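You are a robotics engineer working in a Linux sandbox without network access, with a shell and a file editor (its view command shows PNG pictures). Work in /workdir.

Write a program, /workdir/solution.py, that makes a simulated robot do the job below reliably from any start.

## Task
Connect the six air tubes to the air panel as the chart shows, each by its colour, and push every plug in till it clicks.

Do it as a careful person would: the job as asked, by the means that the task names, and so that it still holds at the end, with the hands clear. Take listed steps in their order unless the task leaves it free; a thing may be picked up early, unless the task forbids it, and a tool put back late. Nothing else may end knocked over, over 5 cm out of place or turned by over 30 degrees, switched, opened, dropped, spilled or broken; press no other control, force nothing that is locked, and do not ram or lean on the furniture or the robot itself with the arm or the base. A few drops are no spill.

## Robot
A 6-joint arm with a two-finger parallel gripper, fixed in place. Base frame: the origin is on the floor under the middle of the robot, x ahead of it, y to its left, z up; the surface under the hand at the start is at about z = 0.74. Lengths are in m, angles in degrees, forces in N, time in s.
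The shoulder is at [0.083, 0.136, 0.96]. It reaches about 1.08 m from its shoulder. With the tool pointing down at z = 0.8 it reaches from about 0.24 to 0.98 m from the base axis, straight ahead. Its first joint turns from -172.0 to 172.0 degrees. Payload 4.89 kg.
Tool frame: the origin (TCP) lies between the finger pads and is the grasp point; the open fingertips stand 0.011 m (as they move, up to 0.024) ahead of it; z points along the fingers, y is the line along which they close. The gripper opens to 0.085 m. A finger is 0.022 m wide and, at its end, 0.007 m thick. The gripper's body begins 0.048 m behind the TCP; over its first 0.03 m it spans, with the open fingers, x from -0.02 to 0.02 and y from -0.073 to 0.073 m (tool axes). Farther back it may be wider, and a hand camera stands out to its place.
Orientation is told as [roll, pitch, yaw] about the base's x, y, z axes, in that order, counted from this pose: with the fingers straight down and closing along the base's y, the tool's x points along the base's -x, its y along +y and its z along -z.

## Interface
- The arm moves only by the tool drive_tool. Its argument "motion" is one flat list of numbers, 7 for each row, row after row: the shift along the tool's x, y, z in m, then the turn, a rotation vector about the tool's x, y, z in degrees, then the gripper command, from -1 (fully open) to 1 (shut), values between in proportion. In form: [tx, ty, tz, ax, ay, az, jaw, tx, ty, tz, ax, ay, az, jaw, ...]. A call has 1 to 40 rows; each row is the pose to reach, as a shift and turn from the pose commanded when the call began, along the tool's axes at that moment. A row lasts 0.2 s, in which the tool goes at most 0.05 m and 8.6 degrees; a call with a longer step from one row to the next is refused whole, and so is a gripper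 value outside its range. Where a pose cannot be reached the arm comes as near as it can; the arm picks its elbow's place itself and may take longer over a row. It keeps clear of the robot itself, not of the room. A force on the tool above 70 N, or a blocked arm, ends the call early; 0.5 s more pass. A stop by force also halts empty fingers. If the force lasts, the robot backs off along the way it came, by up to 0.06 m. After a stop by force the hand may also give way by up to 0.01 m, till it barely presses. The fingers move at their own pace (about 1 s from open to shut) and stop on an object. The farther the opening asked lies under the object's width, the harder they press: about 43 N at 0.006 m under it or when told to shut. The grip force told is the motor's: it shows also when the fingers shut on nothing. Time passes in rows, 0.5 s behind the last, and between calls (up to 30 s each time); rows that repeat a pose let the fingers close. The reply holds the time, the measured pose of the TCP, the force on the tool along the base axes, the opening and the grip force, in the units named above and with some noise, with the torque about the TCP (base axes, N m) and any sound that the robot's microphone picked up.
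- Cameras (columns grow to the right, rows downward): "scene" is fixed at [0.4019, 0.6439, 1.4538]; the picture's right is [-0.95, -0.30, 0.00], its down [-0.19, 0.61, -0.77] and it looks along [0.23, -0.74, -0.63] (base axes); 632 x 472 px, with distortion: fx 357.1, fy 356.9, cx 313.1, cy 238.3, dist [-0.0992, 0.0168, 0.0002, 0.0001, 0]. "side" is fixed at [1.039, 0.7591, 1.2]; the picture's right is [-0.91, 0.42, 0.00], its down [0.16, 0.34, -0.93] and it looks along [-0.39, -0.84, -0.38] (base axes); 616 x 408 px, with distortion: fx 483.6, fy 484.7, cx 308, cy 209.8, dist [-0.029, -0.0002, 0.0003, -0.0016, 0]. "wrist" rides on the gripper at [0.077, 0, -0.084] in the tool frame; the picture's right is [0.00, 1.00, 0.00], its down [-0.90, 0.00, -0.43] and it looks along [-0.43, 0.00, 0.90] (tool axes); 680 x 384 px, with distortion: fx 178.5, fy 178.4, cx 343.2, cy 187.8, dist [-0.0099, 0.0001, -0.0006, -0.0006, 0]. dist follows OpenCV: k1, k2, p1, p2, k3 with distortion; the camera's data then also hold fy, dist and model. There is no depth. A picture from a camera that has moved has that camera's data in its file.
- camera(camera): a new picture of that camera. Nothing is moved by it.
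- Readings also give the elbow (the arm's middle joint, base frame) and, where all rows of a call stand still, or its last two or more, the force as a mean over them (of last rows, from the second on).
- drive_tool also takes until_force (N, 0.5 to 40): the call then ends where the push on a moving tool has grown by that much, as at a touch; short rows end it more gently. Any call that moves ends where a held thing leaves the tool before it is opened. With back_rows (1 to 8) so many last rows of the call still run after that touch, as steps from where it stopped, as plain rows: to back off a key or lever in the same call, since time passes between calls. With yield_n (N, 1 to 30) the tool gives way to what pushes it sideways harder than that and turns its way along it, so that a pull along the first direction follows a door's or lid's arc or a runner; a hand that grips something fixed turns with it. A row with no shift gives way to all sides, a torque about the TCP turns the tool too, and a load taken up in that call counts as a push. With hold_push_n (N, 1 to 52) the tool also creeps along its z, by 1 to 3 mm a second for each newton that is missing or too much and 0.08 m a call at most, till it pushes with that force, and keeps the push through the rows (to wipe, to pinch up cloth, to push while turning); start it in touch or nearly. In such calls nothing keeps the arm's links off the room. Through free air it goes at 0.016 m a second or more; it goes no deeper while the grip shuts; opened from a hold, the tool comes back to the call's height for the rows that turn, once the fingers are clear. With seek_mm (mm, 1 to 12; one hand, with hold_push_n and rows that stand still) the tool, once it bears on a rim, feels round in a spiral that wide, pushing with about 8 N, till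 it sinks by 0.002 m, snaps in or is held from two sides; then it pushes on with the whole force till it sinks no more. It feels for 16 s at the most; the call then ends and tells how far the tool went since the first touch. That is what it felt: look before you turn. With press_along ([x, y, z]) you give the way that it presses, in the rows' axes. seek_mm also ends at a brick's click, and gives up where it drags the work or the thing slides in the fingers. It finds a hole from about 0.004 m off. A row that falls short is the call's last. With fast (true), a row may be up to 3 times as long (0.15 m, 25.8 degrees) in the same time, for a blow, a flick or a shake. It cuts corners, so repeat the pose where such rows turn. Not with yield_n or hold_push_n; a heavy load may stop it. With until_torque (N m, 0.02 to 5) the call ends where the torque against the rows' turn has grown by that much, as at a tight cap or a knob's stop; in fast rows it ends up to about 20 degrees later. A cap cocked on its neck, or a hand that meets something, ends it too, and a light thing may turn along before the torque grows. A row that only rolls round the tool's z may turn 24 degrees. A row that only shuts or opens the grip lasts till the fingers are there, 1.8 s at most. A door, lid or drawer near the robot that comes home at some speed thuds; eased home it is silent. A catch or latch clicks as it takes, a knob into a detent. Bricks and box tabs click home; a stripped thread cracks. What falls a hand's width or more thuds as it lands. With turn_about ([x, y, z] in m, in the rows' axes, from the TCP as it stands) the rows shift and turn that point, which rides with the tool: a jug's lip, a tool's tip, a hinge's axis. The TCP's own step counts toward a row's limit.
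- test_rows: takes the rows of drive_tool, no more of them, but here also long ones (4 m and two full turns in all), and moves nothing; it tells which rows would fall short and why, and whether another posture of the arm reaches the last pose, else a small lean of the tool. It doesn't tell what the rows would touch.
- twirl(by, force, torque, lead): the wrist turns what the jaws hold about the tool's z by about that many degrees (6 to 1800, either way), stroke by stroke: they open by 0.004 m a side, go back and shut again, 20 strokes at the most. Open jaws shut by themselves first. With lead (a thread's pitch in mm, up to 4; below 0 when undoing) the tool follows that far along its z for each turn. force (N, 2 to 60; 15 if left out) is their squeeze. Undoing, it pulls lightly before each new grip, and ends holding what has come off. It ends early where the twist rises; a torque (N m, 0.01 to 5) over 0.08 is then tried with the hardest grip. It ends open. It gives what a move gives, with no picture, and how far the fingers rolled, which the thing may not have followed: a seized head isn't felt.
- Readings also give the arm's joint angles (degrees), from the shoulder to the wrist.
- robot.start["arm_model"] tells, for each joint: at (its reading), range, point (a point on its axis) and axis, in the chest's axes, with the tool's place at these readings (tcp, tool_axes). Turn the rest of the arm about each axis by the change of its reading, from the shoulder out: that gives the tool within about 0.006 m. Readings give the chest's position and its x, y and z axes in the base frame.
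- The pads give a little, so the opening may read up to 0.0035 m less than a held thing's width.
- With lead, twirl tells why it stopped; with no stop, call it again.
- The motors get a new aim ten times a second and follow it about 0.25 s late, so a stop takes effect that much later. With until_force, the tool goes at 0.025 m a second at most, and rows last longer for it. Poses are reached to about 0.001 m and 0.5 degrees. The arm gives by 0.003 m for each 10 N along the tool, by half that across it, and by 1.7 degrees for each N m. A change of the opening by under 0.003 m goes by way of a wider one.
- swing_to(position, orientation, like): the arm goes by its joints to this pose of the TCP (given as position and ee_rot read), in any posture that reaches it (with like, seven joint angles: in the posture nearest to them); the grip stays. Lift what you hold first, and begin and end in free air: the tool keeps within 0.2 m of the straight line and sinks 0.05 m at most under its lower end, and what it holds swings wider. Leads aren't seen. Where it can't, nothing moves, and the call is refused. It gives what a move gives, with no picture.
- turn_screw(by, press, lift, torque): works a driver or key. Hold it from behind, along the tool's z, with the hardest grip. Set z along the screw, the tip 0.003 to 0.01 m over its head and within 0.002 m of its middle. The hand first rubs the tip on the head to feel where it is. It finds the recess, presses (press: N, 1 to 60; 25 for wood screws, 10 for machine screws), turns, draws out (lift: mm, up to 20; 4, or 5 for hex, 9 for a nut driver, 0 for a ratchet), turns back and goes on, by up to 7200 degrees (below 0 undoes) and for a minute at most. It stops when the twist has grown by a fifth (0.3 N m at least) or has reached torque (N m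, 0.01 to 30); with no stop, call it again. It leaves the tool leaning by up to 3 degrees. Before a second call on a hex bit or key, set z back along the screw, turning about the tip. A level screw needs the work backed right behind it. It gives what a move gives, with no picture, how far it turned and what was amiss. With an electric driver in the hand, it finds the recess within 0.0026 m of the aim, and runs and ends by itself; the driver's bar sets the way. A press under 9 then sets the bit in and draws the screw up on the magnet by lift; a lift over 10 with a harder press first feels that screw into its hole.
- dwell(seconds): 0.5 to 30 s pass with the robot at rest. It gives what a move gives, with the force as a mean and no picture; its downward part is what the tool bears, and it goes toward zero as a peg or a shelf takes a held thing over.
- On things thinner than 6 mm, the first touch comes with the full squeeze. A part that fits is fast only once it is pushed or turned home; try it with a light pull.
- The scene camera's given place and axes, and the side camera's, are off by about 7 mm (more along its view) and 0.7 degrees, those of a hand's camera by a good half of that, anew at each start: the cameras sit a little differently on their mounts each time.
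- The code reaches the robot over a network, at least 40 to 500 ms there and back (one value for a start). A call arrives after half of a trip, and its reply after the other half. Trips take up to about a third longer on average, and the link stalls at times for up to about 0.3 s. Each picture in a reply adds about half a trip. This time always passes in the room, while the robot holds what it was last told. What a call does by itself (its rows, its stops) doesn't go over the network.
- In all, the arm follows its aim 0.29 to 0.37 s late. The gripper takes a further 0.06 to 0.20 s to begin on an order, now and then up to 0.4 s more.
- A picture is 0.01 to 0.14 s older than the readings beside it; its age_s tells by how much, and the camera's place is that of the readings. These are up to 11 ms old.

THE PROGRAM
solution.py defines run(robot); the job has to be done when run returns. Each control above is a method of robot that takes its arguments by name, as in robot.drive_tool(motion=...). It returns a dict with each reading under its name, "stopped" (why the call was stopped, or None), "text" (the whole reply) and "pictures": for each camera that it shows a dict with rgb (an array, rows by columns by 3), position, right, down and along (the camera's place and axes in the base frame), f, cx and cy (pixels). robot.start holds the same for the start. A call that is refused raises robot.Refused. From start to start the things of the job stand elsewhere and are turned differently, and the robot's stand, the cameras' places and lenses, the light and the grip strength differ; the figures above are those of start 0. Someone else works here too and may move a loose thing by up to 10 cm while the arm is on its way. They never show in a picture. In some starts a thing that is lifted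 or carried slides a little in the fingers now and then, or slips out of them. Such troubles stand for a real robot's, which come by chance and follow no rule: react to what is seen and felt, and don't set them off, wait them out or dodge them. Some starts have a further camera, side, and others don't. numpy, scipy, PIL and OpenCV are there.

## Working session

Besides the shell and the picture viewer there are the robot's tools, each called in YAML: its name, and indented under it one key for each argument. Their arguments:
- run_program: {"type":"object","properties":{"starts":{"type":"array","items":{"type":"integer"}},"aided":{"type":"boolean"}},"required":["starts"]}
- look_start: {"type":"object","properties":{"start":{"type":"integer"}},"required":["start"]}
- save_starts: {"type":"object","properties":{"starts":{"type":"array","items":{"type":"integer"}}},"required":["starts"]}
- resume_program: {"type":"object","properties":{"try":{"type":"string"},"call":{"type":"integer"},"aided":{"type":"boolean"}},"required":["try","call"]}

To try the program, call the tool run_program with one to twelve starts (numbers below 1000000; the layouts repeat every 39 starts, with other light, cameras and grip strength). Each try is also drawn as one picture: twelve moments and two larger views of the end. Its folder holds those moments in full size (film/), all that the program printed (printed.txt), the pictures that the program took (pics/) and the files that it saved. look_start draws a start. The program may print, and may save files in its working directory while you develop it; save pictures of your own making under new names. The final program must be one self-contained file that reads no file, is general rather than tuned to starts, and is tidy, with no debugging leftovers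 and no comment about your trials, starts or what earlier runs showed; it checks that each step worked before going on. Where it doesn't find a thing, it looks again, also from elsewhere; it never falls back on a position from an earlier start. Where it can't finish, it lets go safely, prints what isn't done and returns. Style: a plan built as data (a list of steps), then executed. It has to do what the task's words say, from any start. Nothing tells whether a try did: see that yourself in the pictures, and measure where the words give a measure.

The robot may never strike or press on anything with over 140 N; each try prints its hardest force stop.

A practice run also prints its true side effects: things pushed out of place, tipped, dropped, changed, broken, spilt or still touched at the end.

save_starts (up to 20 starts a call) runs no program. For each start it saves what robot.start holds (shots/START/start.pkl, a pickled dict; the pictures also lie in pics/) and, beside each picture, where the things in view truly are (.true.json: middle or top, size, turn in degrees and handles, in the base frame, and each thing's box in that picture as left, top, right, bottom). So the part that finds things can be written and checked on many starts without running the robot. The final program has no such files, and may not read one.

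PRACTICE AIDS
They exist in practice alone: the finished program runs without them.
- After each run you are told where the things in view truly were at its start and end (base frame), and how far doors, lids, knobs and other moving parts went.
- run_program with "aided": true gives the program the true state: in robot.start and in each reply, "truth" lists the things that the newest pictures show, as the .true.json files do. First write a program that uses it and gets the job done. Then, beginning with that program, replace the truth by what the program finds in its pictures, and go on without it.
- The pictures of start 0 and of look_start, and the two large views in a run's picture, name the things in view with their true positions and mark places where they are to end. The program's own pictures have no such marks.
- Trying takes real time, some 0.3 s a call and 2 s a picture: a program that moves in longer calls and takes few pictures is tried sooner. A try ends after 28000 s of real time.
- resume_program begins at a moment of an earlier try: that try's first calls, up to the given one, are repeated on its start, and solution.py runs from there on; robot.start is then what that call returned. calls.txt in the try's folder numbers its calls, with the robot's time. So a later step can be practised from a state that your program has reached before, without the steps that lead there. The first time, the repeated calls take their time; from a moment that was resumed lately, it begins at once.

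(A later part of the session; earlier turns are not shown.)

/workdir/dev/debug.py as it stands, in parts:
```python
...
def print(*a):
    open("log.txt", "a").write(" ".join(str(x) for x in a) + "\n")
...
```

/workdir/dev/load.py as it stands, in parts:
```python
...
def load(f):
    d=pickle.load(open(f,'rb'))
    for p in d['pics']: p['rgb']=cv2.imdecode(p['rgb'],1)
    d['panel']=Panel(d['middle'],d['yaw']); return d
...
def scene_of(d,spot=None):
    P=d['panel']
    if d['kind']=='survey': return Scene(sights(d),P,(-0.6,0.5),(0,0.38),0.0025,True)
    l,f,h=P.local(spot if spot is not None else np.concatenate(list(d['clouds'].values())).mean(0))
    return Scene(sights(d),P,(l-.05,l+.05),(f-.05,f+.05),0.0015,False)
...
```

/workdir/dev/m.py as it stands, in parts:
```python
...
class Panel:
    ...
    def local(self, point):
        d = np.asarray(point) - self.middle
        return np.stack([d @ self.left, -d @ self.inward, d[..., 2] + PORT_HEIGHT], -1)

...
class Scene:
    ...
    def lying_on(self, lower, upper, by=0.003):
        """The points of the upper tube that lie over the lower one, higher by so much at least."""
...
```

```bash
cd /workdir && cat runs/048_start1118/printed.txt; ls runs/048_start1118 | head -30; cat dev/t22.py; cat dev/conv.py; cat dev/seq.py; cat dev/mk.py; ls -d runs/*start{260,299,338,377}; df -h /workdir | tail -1
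```

```text
REGULATOR OUT: other tubes crowd the black plug
REGULATOR OUT: no way is seen to take the black tube
REGULATOR OUT: no way is seen to take the black tube
REGULATOR OUT: no way is seen to take the black tube
REGULATOR OUT: no way is seen to take the black tube
REGULATOR OUT: no way is seen to take the black tube
REGULATOR OUT: no way is seen to take the black tube
REGULATOR OUT: no way is seen to take the black tube
REGULATOR OUT: no way is seen to take the black tube
REGULATOR OUT: no way is seen to take the black tube
REGULATOR OUT: no way is seen to take the black tube
REGULATOR OUT: no way is seen to take the black tube
REGULATOR OUT: no way is seen to take the black tube
REGULATOR OUT: no way is seen to take the black tube
Not done: black to REGULATOR OUT, black to VALVE P.
01_survey.pkl
02_near.pkl
03_survey.pkl
04_near.pkl
05_survey.pkl
06_near.pkl
07_survey.pkl
08_near.pkl
09_survey.pkl
10_near.pkl
11_survey.pkl
12_near.pkl
13_survey.pkl
14_near.pkl
15_survey.pkl
16_near.pkl
17_survey.pkl
18_near.pkl
19_survey.pkl
20_survey.pkl
21_near.pkl
22_survey.pkl
23_near.pkl
24_survey.pkl
calls.txt
film
film.png
pics
printed.txt
solution.py
from load import *
import time
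for a in sys.argv[1:]:
    r,k=a.split(':'); f='runs/%s/%02d_survey.pkl'%(r,int(k))
    d=load(f); sc=scene_of(d); P=d['panel']; arm=fake_arm(int(r.split('start')[1])%39); job=Job(arm,P)
    job.done={s for c in COLOURS for s in job.steps[c] if sc.in_port(c,s.port)>0.7}
    t=time.time(); plan=job.plan(sc); print(a,[s.colour[:2]+':'+s.port.split()[1] for s in plan],'%.1fs'%(time.time()-t))
    for c in COLOURS:
        st=job.open_steps(c)
        if st: print('  ',c,'rank %.1f'%job.rank(sc,c),[('R' if isinstance(g,Rake) else 'P' if g.grip is SLEEVE_GRIP else 'T','%.1f'%g.cost,str(P.local(g.piece.centre)*1000),str(P.local(g.position+g.by)*1000) if isinstance(g,Rake) else (round(g.turn),str(g.angles[:2]),str(g.hold*1000))) for g in job.ways(sc,st[0])[:2]])
"""Makes NN_survey.pkl / NN_near.pkl from the pictures of a run of the final build."""
from load import *
import json
from PIL import Image
r='runs/'+sys.argv[1]; most=int(sys.argv[2]) if len(sys.argv)>2 else 6
fs=sorted(glob.glob(r+'/pics/*_wrist.png'),key=lambda f:int(f.split('/')[-1].split('_')[0]))[1:]
def pic(f):
    d=json.load(open(f[:-3]+'json')); d['rgb']=np.array(Image.open(f).convert('RGB')); return d
calls=[l.split() for l in open(r+'/calls.txt')]
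cams=[int(c[0]) for c in calls if c[3]=='camera']; kinds={int(c[0]):c[3] for c in calls}
assert len(cams)==len(fs),(len(cams),len(fs))
groups=[[0]]
for i in range(1,len(cams)):
    if sum(kinds[k]=='drive_tool' for k in range(cams[i-1],cams[i]))>2: groups.append([])
    groups[-1].append(i)
print([len(g) for g in groups])
pics=[pic(f) for f in fs[:9]]
start=[View(pic(f)) for f in glob.glob(r+'/pics/000_*.png')]
P,_=match_panel(View(pics[1]),match_panel(View(pics[0]),guess_panel(start))[0]); mount=np.zeros(6)
for n in range(3,10): P,mount,e=fit_panel(pics[2:n],P,mount,0.016)
for reach in (0.006,0.003): P,mount,e=fit_panel(pics[2:9],P,mount,reach)
print(P.middle*1000,P.yaw,np.median(e))
groups[0]=groups[0][9:]; n=0
for g in groups[:most]:
    while g:
        k=10 if len(g)>=10 else len(g); part,g=g[:k],g[k:]; n+=1; kind='survey' if k==10 else 'near'
        ps=[pic(fs[i]) for i in part]
        spot=None
        if kind=='near':
            t=toolpose(ps[-1])[0]; spot=np.r_[t[:2],P.table_z+0.007]
        for p in ps: p['rgb']=cv2.imencode('.png',p['rgb'])[1]
        pickle.dump(dict(kind=kind,pics=ps,middle=P.middle,yaw=P.yaw,mount=mount,spot=spot),open('%s/%02d_%s.pkl'%(r,n,kind),'wb')); print(n,kind,'call',cams[part[0]])
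from load import *
fs=sorted(glob.glob('runs/%s/*_survey.pkl'%sys.argv[1]))
if len(sys.argv)>2: fs=[f for f in fs if str(int(f.split('/')[-1].split('_')[0])) in sys.argv[2:]]
mont([top(load(f)) for f in fs],'view/a.png',cols=3,labels=[f.split('/')[-1][:3] for f in fs])
import sys
s=''.join(open('dev/%s.py'%p).read() for p in ('p1','p2','p3'))
open('dev/m.py','w').write(s)
if len(sys.argv)>1: open('solution.py','w').write(s+''.join(open('dev/%s.py'%p).read() for p in sys.argv[1:] if p!='final'))
runs/032_start260
runs/033_start260
runs/034_start260
runs/035_start299
runs/036_start260
runs/037_start260
runs/038_start260
runs/039_start338
runs/043_start377
/dev/vda        252G   19G   63G  24% /
```

```bash
cd /workdir && python3 dev/mk.py && cat dev/load.py && python3 dev/t22.py 048_start1118:1 048_start1118:3 048_start1118:5 048_start1118:7 048_start1118:9 048_start1118:11 048_start1118:13 048_start1118:15 048_start1118:17 2>&1 | cut -c1-230 | grep -v "^   \(blue\|red\|white\|yellow\)"; python3 dev/seq.py 048_start1118
```

```text
import sys,glob,pickle; sys.path.insert(0,'/workdir/dev'); sys.path.insert(0,'/workdir')
from m import *; from data import toolpose; from mont import mont
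np.set_printoptions(precision=1,suppress=True,linewidth=160)
def load(f):
    d=pickle.load(open(f,'rb'))
    for p in d['pics']: p['rgb']=cv2.imdecode(p['rgb'],1)
    d['panel']=Panel(d['middle'],d['yaw']); return d
def sights(d): return [Sight(View(p,d['mount']),d['panel'],*toolpose(p)) for p in d['pics']]
def gmask(v):
    t,R=toolpose(v.picture); op=np.ones(v.rgb.shape[:2],np.float32)
    for o in GRIPPER_OUTLINES: cv2.fillConvexPoly(op,cv2.convexHull(v.project(np.r_[o,np.multiply(o,(1,-1,1))]@R.T+t).astype(np.int32)),0)
    return op
def top(d,cell=0.0016):
    """one-viewpoint-per-column mosaic"""
    P=d['panel']; front,left=np.meshgrid(np.arange(-0.03,0.37,cell),np.arange(0.48,-0.52,-cell),indexing='ij')
    pts=P.point(left,front,0.012); acc=np.zeros(pts.shape);W=np.zeros(pts.shape[:2])
    for p in d['pics']:
        v=View(p,d['mount']); im=v.sample(np.dstack([p['rgb'].astype(np.float32),gmask(v)]),pts)
        w=(im[...,3]>0.99)/np.linalg.norm(pts-v.origin,axis=-1)**(60)*(1 if P.local(v.origin)[1]<0.15 else 1e-30)
        acc+=im[...,:3]*w[...,None];W+=w
    return np.uint8(acc/(W[...,None]+1e-30))[...,::-1].copy()
class FakeRobot:
    def test_rows(s,motion): return {'text':'ok'}
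    def __init__(s): s.start=pickle.load(open('/workdir/shots/0/start.pkl','rb'))
def fake_arm(start=0):
    r=FakeRobot(); r.start=pickle.load(open('/workdir/shots/%d/start.pkl'%start,'rb')); return Arm(r)
def scene_of(d,spot=None):
    P=d['panel']
    if d['kind']=='survey': return Scene(sights(d),P,(-0.6,0.5),(0,0.38),0.0025,True)
    l,f,h=P.local(spot if spot is not None else np.concatenate(list(d['clouds'].values())).mean(0))
    return Scene(sights(d),P,(l-.05,l+.05),(f-.05,f+.05),0.0015,False)
COL=dict(black=(0,0,0),blue=(255,100,0),white=(255,255,255),red=(0,0,255),green=(0,160,0),yellow=(0,220,220))
def px(u,f,cell=0.0016): return (int((0.48-u)/cell),int((f+0.03)/cell))
def cloudpic(sc,shape):
    im=np.full(shape,150,np.uint8); im2=im.copy(); P=sc.panel
    for c,cl in sc.clouds.items():
        for u,fr,h in P.local(cl): cv2.circle(im,px(u,fr),1,COL[c],-1); cv2.circle(im2,(px(u,0)[0],int(120-h/0.0016)),1,COL[c],-1)
    return im,im2
def mark(im,sc,plugs):
    for p in plugs:
        a=sc.panel.local(p.centre); b=sc.panel.local(p.centre+0.04*p.axis)
        cv2.arrowedLine(im,px(*a[:2]),px(*b[:2]),(255,0,255),1); cv2.putText(im,'%s%.2f'%(p.colour[0],p.fit),px(a[0],a[1]-.012),0,0.35,(128,0,128),1)
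048_start1118:1 ['wh:A', 'wh:UP', 're:FOLD', 're:E', 'bl:DOWN', 'bl:B', 'ye:D', 'ye:AIR', 'bl:OUT', 'bl:P', 'gr:C', 'gr:BACK'] 3.1s
   black rank 23.8 [('P', '48.0', '[280.2 175.9   5.4]', (112, '[0. 0.]', '[-5.   0.  17.5]')), ('T', '59.9', '[193.7 140.8   5.5]', (112, '[-10.    0.2]', '[ 0.   0.  21.4]'))]
   green rank 43.6 [('P', '85.6', '[-210.3   56.2    6.3]', (-89, '[0. 0.]', '[-5.   0.  17.5]')), ('T', '86.4', '[-148.3   56.1    3.9]', (-91, '[0. 0.]', '[ 0.   0.  20.9]'))]
048_start1118:3 ['wh:UP', 'bl:OUT', 'bl:P', 'bl:DOWN', 'bl:B', 're:FOLD', 're:E', 'gr:C', 'gr:BACK', 'ye:D', 'ye:AIR'] 0.0s
   black rank 7.2 [('P', '16.2', '[-2.2 75.9  6.2]', (-76, '[-10.   0.]', '[-5.  0. 20.]')), ('T', '30.0', '[16.1 81.6  6.4]', (-71, '[-10.   -1.2]', '[ 0.   0.  20.6]'))]
   green rank 20.3 [('T', '35.4', '[21.7 88.7  3.5]', (-86, '[0. 0.]', '[ 0.   0.  20.9]')), ('T', '42.7', '[206.2 142.8   5.6]', (104, '[  0.  -12.5]', '[ 0.   0.  20.6]'))]
048_start1118:5 ['re:FOLD', 're:E', 'bl:DOWN', 'bl:B', 'ye:D', 'ye:AIR', 'bl:OUT', 'bl:P', 'gr:C', 'gr:BACK'] 2.2s
   black rank 3.6 [('P', '10.1', '[-2.  76.2  6.1]', (-75, '[-10.   0.]', '[-5.  0. 20.]')), ('P', '81.8', '[232.9 138.2   7.4]', (-74, '[-14.   0.]', '[-5.   0.  21.2]'))]
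   green rank 20.9 [('T', '36.3', '[20.2 88.7  3.3]', (-85, '[0. 0.]', '[ 0.   0.  20.9]')), ('T', '57.2', '[ 8.4 87.6  3.8]', (-65, '[0. 0.]', '[ 0.   0.  20.9]'))]
048_start1118:7 ['re:E', 'bl:OUT', 'bl:P', 'bl:DOWN', 'bl:B', 'gr:C', 'gr:BACK', 'ye:D', 'ye:AIR'] 0.0s
   black rank 3.3 [('P', '9.6', '[-2.1 75.8  6.1]', (-75, '[-10.   0.]', '[-5.  0. 20.]')), ('P', '76.9', '[234.  138.5   7.4]', (-74, '[-14.   0.]', '[-9.   0.  20.7]'))]
   green rank 19.6 [('T', '34.3', '[19.9 88.2  3.6]', (-85, '[0. 0.]', '[ 0.   0.  20.9]')), ('T', '55.0', '[ 1.8 86.6  3.8]', (-86, '[0. 0.]', '[ 0.   0.  20.9]'))]
048_start1118:9 ['bl:DOWN', 'bl:B', 'ye:D', 'ye:AIR', 'bl:OUT', 'bl:P', 'gr:C', 'gr:BACK'] 1.8s
   black rank 3.1 [('P', '9.3', '[-2.  75.6  6. ]', (-75, '[-10.   0.]', '[-5.  0. 20.]')), ('P', '77.4', '[235.7 138.8   7.4]', (-73, '[-14.   0.]', '[-9.   0.  20.7]'))]
   green rank 20.9 [('T', '36.4', '[17.8 88.4  3.1]', (-86, '[0. 0.]', '[ 0.   0.  20.9]')), ('T', '36.9', '[25.9 89.   3.2]', (-83, '[0. 0.]', '[ 0.   0.  20.9]'))]
048_start1118:11 ['bl:B', 'bl:OUT', 'bl:P', 'gr:C', 'gr:BACK', 'ye:D', 'ye:AIR'] 0.0s
   black rank 5.3 [('P', '13.0', '[-2.  75.9  6. ]', (-75, '[-10.   0.]', '[-5.  0. 20.]')), ('T', '25.1', '[ 7.7 80.6  8.2]', (-77, '[-10.  -3.]', '[ 0.   0.  19.1]'))]
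   green rank 17.3 [('P', '30.5', '[-68.6  79.4   6. ]', (-72, '[0. 0.]', '[-1.   0.  17.5]')), ('T', '47.5', '[14.5 88.   4. ]', (-84, '[0. 0.]', '[ 0.   0.  20.9]'))]
048_start1118:13 ['ye:D', 'ye:AIR', 'bl:OUT', 'bl:P', 'gr:C', 'gr:BACK'] 1.4s
   black rank 7.9 [('P', '17.3', '[-1.8 76.   6.4]', (-75, '[-10.   0.]', '[ 4.   0.  19.7]')), ('T', '31.1', '[33.7 86.7  5. ]', (-70, '[-10.   -2.2]', '[ 0.   0.  21.7]'))]
   green rank 37.2 [('T', '63.5', '[127.8 114.2   6.6]', (-77, '[-10.    5.8]', '[ 0.   0.  21.3]')), ('P', '64.3', '[349.6 169.4   6.9]', (103, '[14.  0.]', '[-5.   0.  21.2]'))]
048_start1118:15 ['ye:AIR', 'bl:OUT', 'bl:P', 'gr:C', 'gr:BACK'] 0.0s
   black rank 9.0 [('P', '19.2', '[-2.3 75.7  6.4]', (-75, '[-10.   0.]', '[ 4.   0.  19.7]')), ('T', '31.2', '[34.8 87.7  5. ]', (-95, '[ 0.  -7.1]', '[ 0.   0.  20.2]'))]
   green rank 36.5 [('T', '62.3', '[131.3 114.9   6.6]', (-80, '[-14.   -0.7]', '[ 0.   0.  21.5]')), ('T', '64.7', '[118.6 112.2   6.3]', (-74, '[-14.    4.6]', '[ 0.   0.  21.8]'))]
048_start1118:17 ['bl:OUT', 'bl:P', 'gr:C', 'gr:BACK'] 0.8s
   black rank 9.6 [('P', '20.2', '[-1.6 76.1  6.6]', (-75, '[-10.   0.]', '[ 4.   0.  19.7]')), ('T', '33.0', '[ 89.7 110.5   4. ]', (-68, '[ 0. -5.]', '[ 0.   0.  20.9]'))]
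   green rank 37.3 [('P', '63.7', '[349.4 169.6   6.9]', (104, '[14.  0.]', '[-5.   0.  21.2]')), ('T', '67.5', '[118.3 112.    5.7]', (-76, '[-10.    5.3]', '[ 0.   0.  21.6]'))]
```

View /workdir/view/a.png

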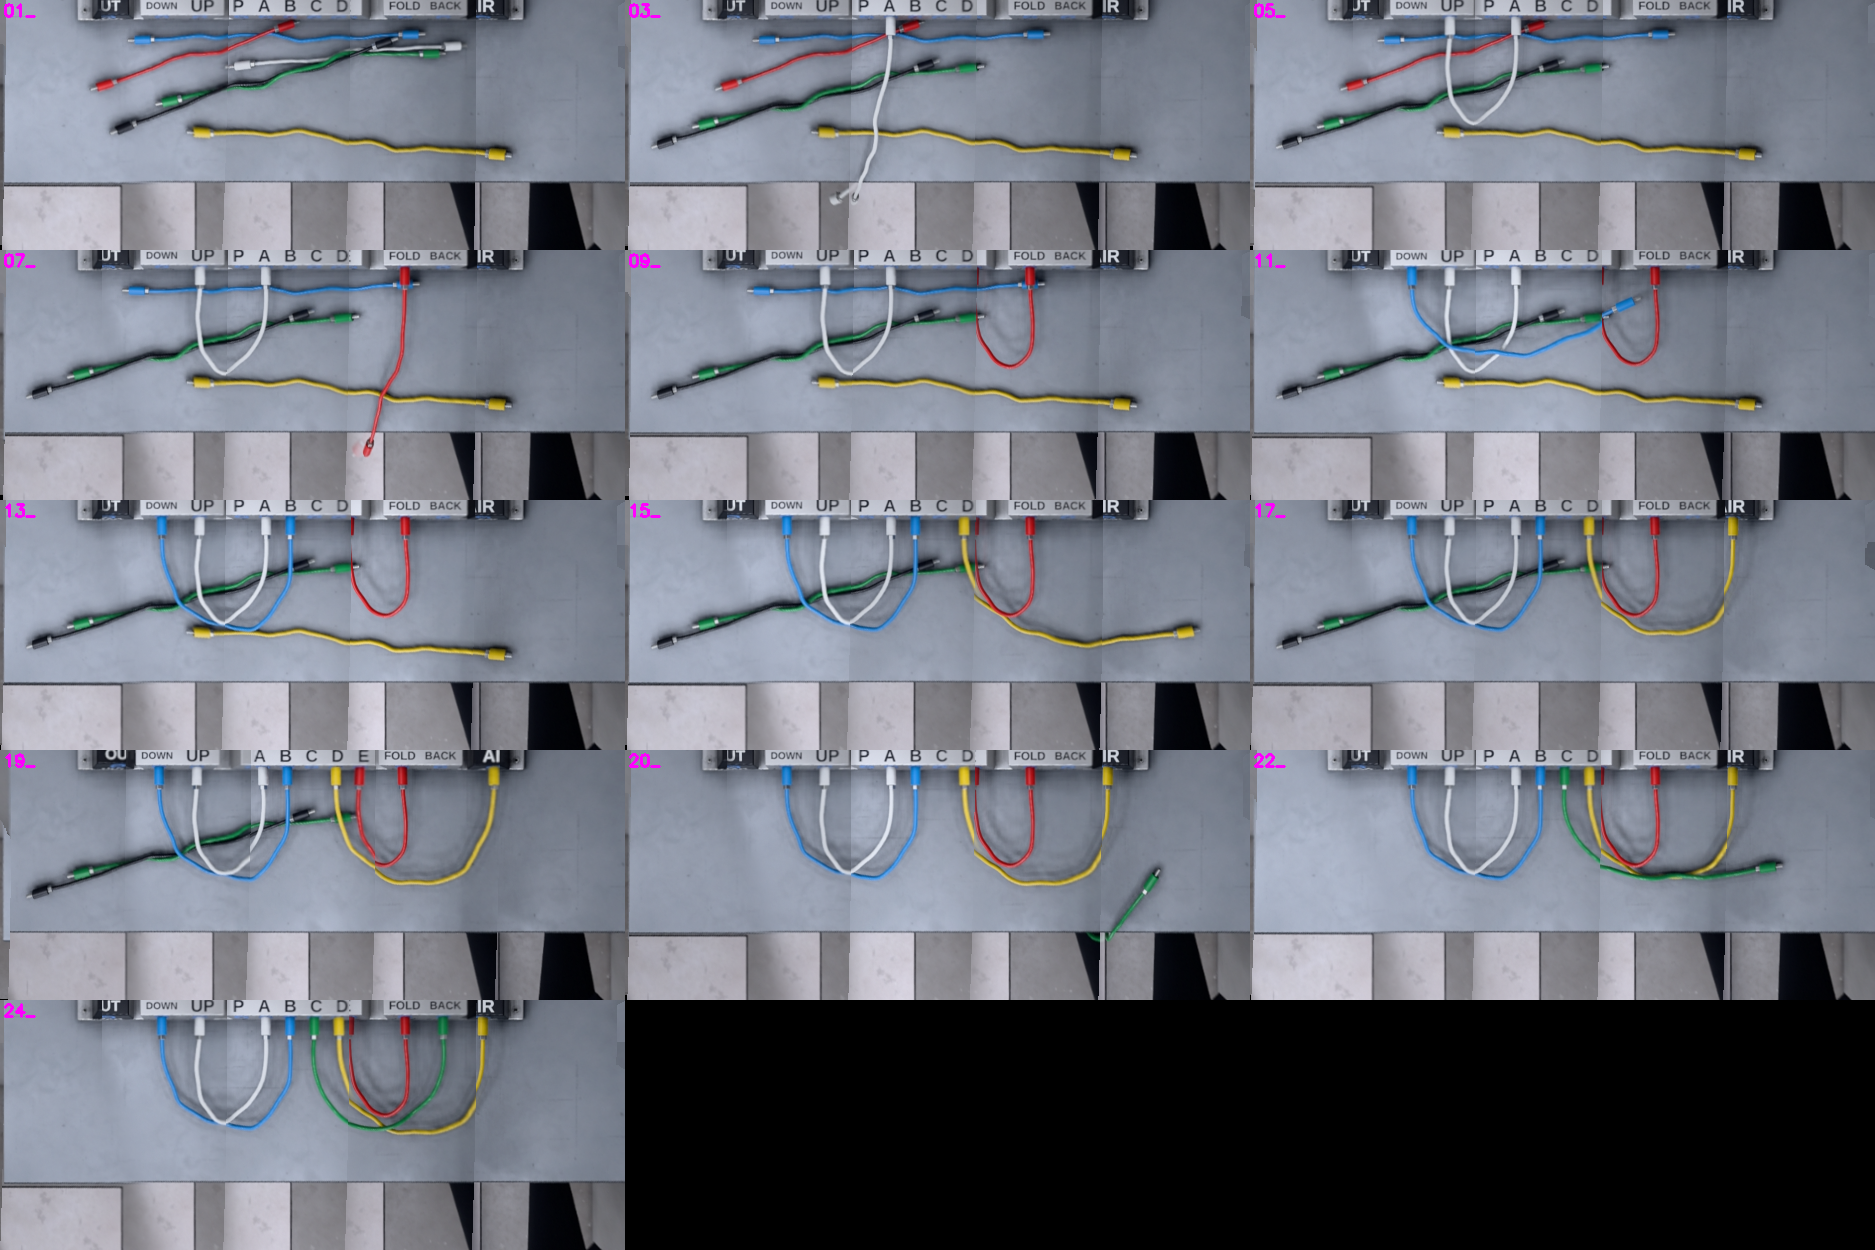

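```bash
cd /workdir && python3 - <<'E'
import glob,collections
c=collections.defaultdict(list)
for d in sorted(glob.glob('runs/*_start*')):
    r=int(d.split('/')[1][:3]); s=int(d.split('start')[1])
    if r>=41: c[s%39].append(r)
for l in range(39): print(l,c[l],end=' | ')
E
cat > dev/t60.py <<'E'
from load import *
for a in sys.argv[1:]:
    r,k=a.split(':'); f='runs/%s/%02d_survey.pkl'%(r,int(k))
    d=load(f); sc=scene_of(d); P=d['panel']
    print(a)
    for lo,up in (('green','black'),('black','green')):
        for by in (0.003,0.002,-0.002,-1):
            x=sc.lying_on(lo,up,by)
            print('  ',up,'on',lo,by,len(x),np.histogram(P.local(x)[:,0]*1000,np.arange(-100,451,50))[0] if len(x) else '')
E
echo; python3 dev/t60.py 048_start1118:1 048_start1118:11 048_start1118:17 048_start1118:19
```

```text
0 [43, 47] | 1 [44] | 2 [44, 48] | 3 [44] | 4 [43] | 5 [43, 47] | 6 [44] | 7 [44] | 8 [44, 48] | 9 [43] | 10 [44] | 11 [44] | 12 [45] | 13 [43, 47, 47, 48] | 14 [45] | 15 [41, 42, 43, 47] | 16 [45] | 17 [45] | 18 [45] | 19 [43] | 20 [45] | 21 [48] | 22 [45] | 23 [45] | 24 [46] | 25 [46, 47, 47, 47] | 26 [43, 48] | 27 [48] | 28 [46, 48] | 29 [46] | 30 [] | 31 [] | 32 [] | 33 [46] | 34 [46, 48] | 35 [46] | 36 [46] | 37 [] | 38 [] | 
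048_start1118:1
   black on green 0.003 106 [ 3  0  0 14 70  2  0  0  0  0  0]
   black on green 0.002 130 [13  0  0 17 81  2  0  0  0  0  0]
   black on green -0.002 169 [31  0  0 21 96  2  2  0  0  0  0]
   black on green -1 586 [ 65 151  40  21  96 132  64   0   0   0   0]
   green on black 0.003 530 [ 20 219  87   0   0 116  88   0   0   0   0]
   green on black 0.002 577 [ 33 232  89   0   0 130  93   0   0   0   0]
   green on black -0.002 612 [ 50 232  89   0   0 148  93   0   0   0   0]
   green on black -1 779 [ 57 232  89  18 129 149  93   0   0   0   0]
048_start1118:11
   black on green 0.003 202 [ 0 11 49  0  0  0 80 62  0  0  0]
   black on green 0.002 265 [ 0 16 56  0  0  0 95 98  0  0  0]
   black on green -0.002 315 [  0  24  59   0   3   0  99 118   7   5   0]
   black on green -1 584 [  0  24  59   0  33  21  99 118 173  57   0]
   green on black 0.003 296 [  0   0   0   0  40  25   0   0 164  67   0]
   green on black 0.002 337 [  0   0   0   0  48  27   0   0 186  76   0]
   green on black -0.002 382 [  0   9   0   0  63  35   0   0 198  77   0]
   green on black -1 609 [  0  22  43   0  63  35 113  58 198  77   0]
048_start1118:17
   black on green 0.003 165 [ 0 18 43  0  0  0 71 33  0  0  0]
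   black on green 0.002 234 [ 0 18 53  0  0  0 91 72  0  0  0]
   black on green -0.002 334 [  0  18  61   5  25   0 110  90   8  17   0]
   black on green -1 583 [  0  18  61  12  65  23 110  90 152  52   0]
   green on black 0.003 222 [  0   0   0   0  26   8   0   0 123  65   0]
   green on black 0.002 262 [  0   0   0   0  37   8   0   0 142  75   0]
   green on black -0.002 351 [  0   0   0  12  77   8   1   0 168  85   0]
   green on black -1 601 [  0  42  56  12  77   8 109  44 168  85   0]
048_start1118:19
   black on green 0.003 236 [ 0 38 42  0  0  0 88 68  0  0  0]
   black on green 0.002 321 [  0  41  48  12   0   0 105 115   0   0   0]
   black on green -0.002 379 [  0  41  51  29  10   0 118 130   0   0   0]
   black on green -1 692 [  0  41  51  29  75   3 118 139 173  63   0]
   green on black 0.003 309 [  0   0   0   0  60   6   0   0 155  88   0]
   green on black 0.002 360 [  0   0   0   0  83   8   0   0 180  89   0]
   green on black -0.002 462 [  0   0   0  12 121  31   0   0 200  98   0]
   green on black -1 755 [  0  41  70  15 121  31 110  69 200  98   0]
```

```bash
cd /workdir && cat dev/t43.py; cat dev/log.sh; cp dev/m.py dev/m_old.py; grep -n "percentile(gaps, 35)" dev/p*.py; ls runs/043_start377 | head -40; cat dev/debug.py | head -80
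```

```text
from load import *
import m,m_old,re
def desc(P,w): return '%s %s %.1f %s'%(w.piece.colour,'R' if hasattr(w,'by') else 'P' if w.grip.radius>0.005 else 'T',w.cost,np.round(P.local(w.piece.centre)[:2]*1000))
for r in sys.argv[1:]:
    log=open('runs/%s/log.txt'%r).read(); seen=set()
    arm=fake_arm(int(r.split('start')[1])%39)
    for k,c in re.findall(r'^(\d\d) (\w+) ',log,re.M):
        if c in seen or len(seen)>=5: continue
        seen.add(c)
        d=load('runs/%s/%s_survey.pkl'%(r,k)); sc=scene_of(d); P=d['panel']
        out=[]
        for M in (m_old,m):
            job=M.Job(arm,P); job.done={s for c in COLOURS for s in job.steps[c] if sc.in_port(c,s.port)>0.7}
            st=job.plan(sc)[0]; w=job.ways(sc,st); out.append(w[0] if w else None)
        if out[0] and out[1] and (np.linalg.norm(out[0].piece.centre-out[1].piece.centre)>0.01 or out[1].cost>14): print(r,k,desc(P,out[0]),'->',desc(P,out[1]),flush=True)
sed -e 's/stopped in //; s/the force on the tool changed by as much as was asked;[^|]*/force /; s/next \[.*\]//' runs/$1/log.txt | cut -c1-150
dev/p3.py:437:                free = np.percentile(gaps, 35)
dev/p3_048.py:437:                free = np.percentile(gaps, 35)
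01_survey.pkl
02_near.pkl
03_survey.pkl
04_near.pkl
05_survey.pkl
06_near.pkl
07_survey.pkl
08_near.pkl
09_survey.pkl
10_near.pkl
11_survey.pkl
12_near.pkl
13_survey.pkl
14_near.pkl
15_survey.pkl
16_near.pkl
17_survey.pkl
18_near.pkl
19_survey.pkl
20_near.pkl
21_survey.pkl
22_near.pkl
23_survey.pkl
24_survey.pkl
25_near.pkl
26_survey.pkl
27_near.pkl
28_survey.pkl
29_near.pkl
30_survey.pkl
31_near.pkl
32_survey.pkl
calls.txt
film
film.png
log.txt
pics
printed.txt
solution.py


import pickle, time, builtins, traceback
np.set_printoptions(precision=1, suppress=True, linewidth=200)
_count, _rb, _ctx = [0], [None], {}
def print(*a):
    open("log.txt", "a").write(" ".join(str(x) for x in a) + "\n")
def dump(kind, scene, arm, spot=None):
    _count[0] += 1
    pics = [dict(s.view.picture, rgb=cv2.imencode(".png", s.view.rgb)[1]) for s in scene.sights]
    pickle.dump(dict(kind=kind, pics=pics, middle=scene.panel.middle, yaw=scene.panel.yaw, mount=arm.mount, spot=spot),
                open("%02d_%s.pkl" % (_count[0], kind), "wb"))
class _Counted:
    def __init__(self, robot):
        self._robot, self.calls = robot, 0
    def __getattr__(self, name):
        thing = getattr(self._robot, name)
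        if name in ("start", "Refused"):
            return thing
        def call(**k):
            self.calls += 1
            r = thing(**k)
            st = r.get("stopped") or ""
            who = [f.name for f in traceback.extract_stack()[-7:-1] if f.name not in ("drive", "follow", "move", "shift", "call", "w")][-2:]
            if (st and "it sank" not in st) or (r.get("heard") and r["heard"] != "snap"):
                P = _ctx.get("panel")
                print("     ! call", self.calls, who, st[:75], "| heard", r.get("heard"), "F", np.array(r.get("force", [0])), P and "position" in r and P.local(np.array(r["position"])) * 1000)
            return r
        return call
def _wrap(name, after, owner=None):
    space = globals()
    f = getattr(owner, name) if owner else space[name]
    def w(*a, **k):
        r = f(*a, **k)
        after(r, *a, **k)
        return r
    setattr(owner, name, w) if owner else space.__setitem__(name, w)
def _mm(P, p): return P.local(p) * 1000
def _survey(r, arm, panel, shift):
    _ctx["panel"] = panel; dump("survey", r, arm)
_wrap("survey", _survey)
_wrap("inspect", lambda r, arm, panel, spot, turn: dump("near", r, arm, spot))
_wrap("plan", lambda r, job, scene: r and print("%02d" % _count[0], r[0].colour, r[0].port, "call", _rb[0].calls, "next", [s.colour for s in r[1:] if s == job.steps[s.colour][1] and s.colour != r[0].colour], "doubted" * (r[0] in job.doubted)), Job)
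_pick = pick
def pick(arm, panel, g):
    print("   pick", "plug" if g.grip is SLEEVE_GRIP else "TUBE", _mm(panel, g.piece.centre), "fit %.2f turn %.0f pitch %.1f cost %.1f" % (g.piece.fit, g.turn, -np.degrees(np.arcsin(g.piece.axis[2])), g.cost), "rp", g.angles[:2], "open %.1f" % (g.opening * 1000), g.hold * 1000)
    r = _pick(arm, panel, g)
    if np.linalg.norm(r.hold - g.hold) > 0.0025 or not 0.013 < arm.width < 0.0146: print("   hold", r.hold * 1000, "width %.1f" % (arm.width * 1000))
    _ctx["grasp"] = r
    return r
_wrap("take_at_port", lambda r, *a: (_ctx.__setitem__("grasp", r), print("   regrip")))
_wrap("push", lambda r, arm, panel: print("   push", r, (lambda p: (p - (ROW[abs(ROW - p[0]).argmin()], 0, PORT_HEIGHT)) * 1000)(held_place(arm, panel, _ctx["grasp"])), "roll %.0f w %.1f" % (arm.angles[0], arm.width * 1000)))
_wrap("rake", lambda r, arm, g: print("   RAKE", _mm(_ctx["panel"], g.position), "to", _mm(_ctx["panel"], g.position + g.by), "cost %.1f" % g.cost))
_wrap("note_hook", lambda r, job, *a: print("   hooks", job.hooks), Job)
_wrap("set_down", lambda r, arm, panel, g: print("   set down", held_place(arm, panel, g) * 1000))
_run = run
def run(robot):
    t = time.time()
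    _rb[0] = _Counted(robot)
    try:
        _run(_rb[0])
    except Exception:
        print(traceback.format_exc()); raise
    L = open("log.txt").read().splitlines()
    builtins.print(L[-1], "rounds", sum(l[:2].isdigit() for l in L), "%.0f s" % (time.time() - t))
```

```bash
cd /workdir && sed -i 's/free = np.percentile(gaps, 35)/free = np.sort(gaps)[min(len(gaps) \/\/ 3, 30)]/' dev/p3.py && python3 dev/mk.py && python3 dev/t22.py 048_start1118:1 048_start1118:5 048_start1118:9 048_start1118:13 048_start1118:17 048_start1118:19 2>&1 | cut -c1-230 | grep -v "^   \(blue\|red\|white\|yellow\)"
(timeout 520 python3 dev/t43.py $(cd runs; ls -d 043_* 044_start{391,392,393,396}) > /tmp/a.txt 2>&1 &  timeout 520 python3 dev/t43.py $(cd runs; ls -d 045_* 044_* | grep -v "391\|392\|393\|396") > /tmp/b.txt 2>&1; wait); cat /tmp/a.txt /tmp/b.txt
```

```text
048_start1118:1 ['wh:A', 'wh:UP', 'bl:DOWN', 'bl:B', 're:FOLD', 're:E', 'ye:D', 'ye:AIR', 'bl:OUT', 'bl:P', 'gr:C', 'gr:BACK'] 3.6s
   black rank 38.6 [('P', '72.7', '[280.2 175.9   5.4]', (112, '[0. 0.]', '[-5.   0.  17.5]')), ('T', '90.6', '[ 95.2 104.3   6.5]', (-92, '[-14.    1.4]', '[ 0.   0.  21.8]'))]
   green rank 44.3 [('P', '86.7', '[-210.3   56.2    6.3]', (-89, '[0. 0.]', '[-5.   0.  17.5]')), ('T', '89.5', '[-148.3   56.1    3.9]', (-91, '[0. 0.]', '[ 0.   0.  20.9]'))]
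048_start1118:5 ['re:FOLD', 're:E', 'bl:DOWN', 'bl:B', 'ye:D', 'ye:AIR', 'bl:OUT', 'bl:P', 'gr:C', 'gr:BACK'] 2.7s
   black rank 7.3 [('P', '16.3', '[-2.  76.2  6.1]', (-75, '[-10.   0.]', '[-5.  0. 20.]')), ('T', '31.5', '[17.4 83.8  7.2]', (-80, '[-14.   -5.3]', '[ 0.   0.  21.7]'))]
   green rank 21.2 [('T', '36.8', '[20.2 88.7  3.3]', (-85, '[0. 0.]', '[ 0.   0.  20.9]')), ('T', '57.5', '[ 8.4 87.6  3.8]', (-65, '[0. 0.]', '[ 0.   0.  20.9]'))]
048_start1118:9 ['bl:DOWN', 'bl:B', 'ye:D', 'ye:AIR', 'bl:OUT', 'bl:P', 'gr:C', 'gr:BACK'] 2.1s
   black rank 13.0 [('P', '25.9', '[-2.  75.6  6. ]', (-75, '[-10.   0.]', '[-5.  0. 20.]')), ('T', '51.5', '[14.7 83.6  7.5]', (-80, '[-14.   -6.9]', '[ 0.   0.  21.8]'))]
   green rank 21.0 [('T', '36.6', '[17.8 88.4  3.1]', (-86, '[0. 0.]', '[ 0.   0.  20.9]')), ('T', '55.9', '[ 5.8 87.2  3.4]', (-86, '[0. 0.]', '[ 0.   0.  20.9]'))]
048_start1118:13 ['ye:D', 'ye:AIR', 'bl:OUT', 'bl:P', 'gr:C', 'gr:BACK'] 1.6s
   black rank 14.1 [('P', '27.7', '[-1.8 76.   6.4]', (-75, '[-10.   0.]', '[ 4.   0.  19.7]')), ('T', '54.5', '[147.8 125.2   5.3]', (-74, '[0.  5.6]', '[ 0.   0.  19.6]'))]
   green rank 41.9 [('T', '71.4', '[109.2 108.8   4.8]', (-73, '[ 0.  -9.8]', '[ 0.  0. 21.]')), ('T', '73.3', '[ 6.3 88.1  4.4]', (-80, '[0.  4.4]', '[ 0.   0.  20.4]'))]
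048_start1118:17 ['bl:OUT', 'bl:P', 'gr:C', 'gr:BACK'] 0.9s
   black rank 13.6 [('P', '26.8', '[-1.6 76.1  6.6]', (-75, '[-10.   0.]', '[ 4.   0.  19.7]')), ('T', '54.7', '[141.9 123.1   4.2]', (-80, '[0. 0.]', '[ 0.   0.  20.9]'))]
   green rank 42.9 [('T', '73.1', '[118.3 112.    5.7]', (-76, '[-10.    5.3]', '[ 0.   0.  21.6]')), ('T', '76.0', '[125.4 114.2   6.9]', (-74, '[-10.    8.8]', '[ 0.   0.  21.5]'))]
048_start1118:19 ['bl:OUT', 'bl:P', 'gr:C', 'gr:BACK'] 0.9s
   black rank 26.1 [('P', '47.7', '[-0.8 76.2  6.7]', (-75, '[-10.   0.]', '[ 4.   0.  19.7]')), ('T', '56.4', '[138.6 122.7   4. ]', (-81, '[0. 0.]', '[ 0.   0.  20.9]'))]
   green rank 40.2 [('T', '68.6', '[118.1 112.3   6.2]', (-75, '[-14.    4.2]', '[ 0.   0.  21.8]')), ('T', '71.4', '[113.3 111.3   6.3]', (-69, '[-9.9 -1.8]', '[ 0.   0.  20.8]'))]
043_start366 09 white P 12.6 [-225.   60.] -> blue P 10.9 [228.  55.]
043_start366 11 white P 10.8 [-225.   59.] -> blue P 11.1 [228.  56.]
043_start377 21 black P 18.6 [ 4. 79.] -> black P 19.0 [ 4. 79.]
044_start396 13 yellow P 20.9 [-195.   82.] -> green P 26.7 [275. 144.]
044_start396 15 yellow P 21.7 [-195.   82.] -> yellow P 21.8 [-195.   82.]
044_start397 13 blue P 14.5 [-104.   70.] -> blue P 16.2 [-104.   70.]
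045_start412 18 blue P 14.4 [309. 141.] -> blue P 14.4 [309. 141.]
045_start413 11 blue T 25.4 [-42. 131.] -> blue T 25.4 [-42. 131.]
```

```bash
cd /workdir && python3 dev/mk.py final && python3 dev/lint.py solution.py; diff solution.py dev/final_048.py; md5sum solution.py; cp solution.py dev/final_049.py
```

```text
unused global run
1182c1182
<                 free = np.sort(gaps)[min(len(gaps) // 3, 30)]
---
>                 free = np.percentile(gaps, 35)
bc23e847393766c11a78287d737b9117  solution.py
```

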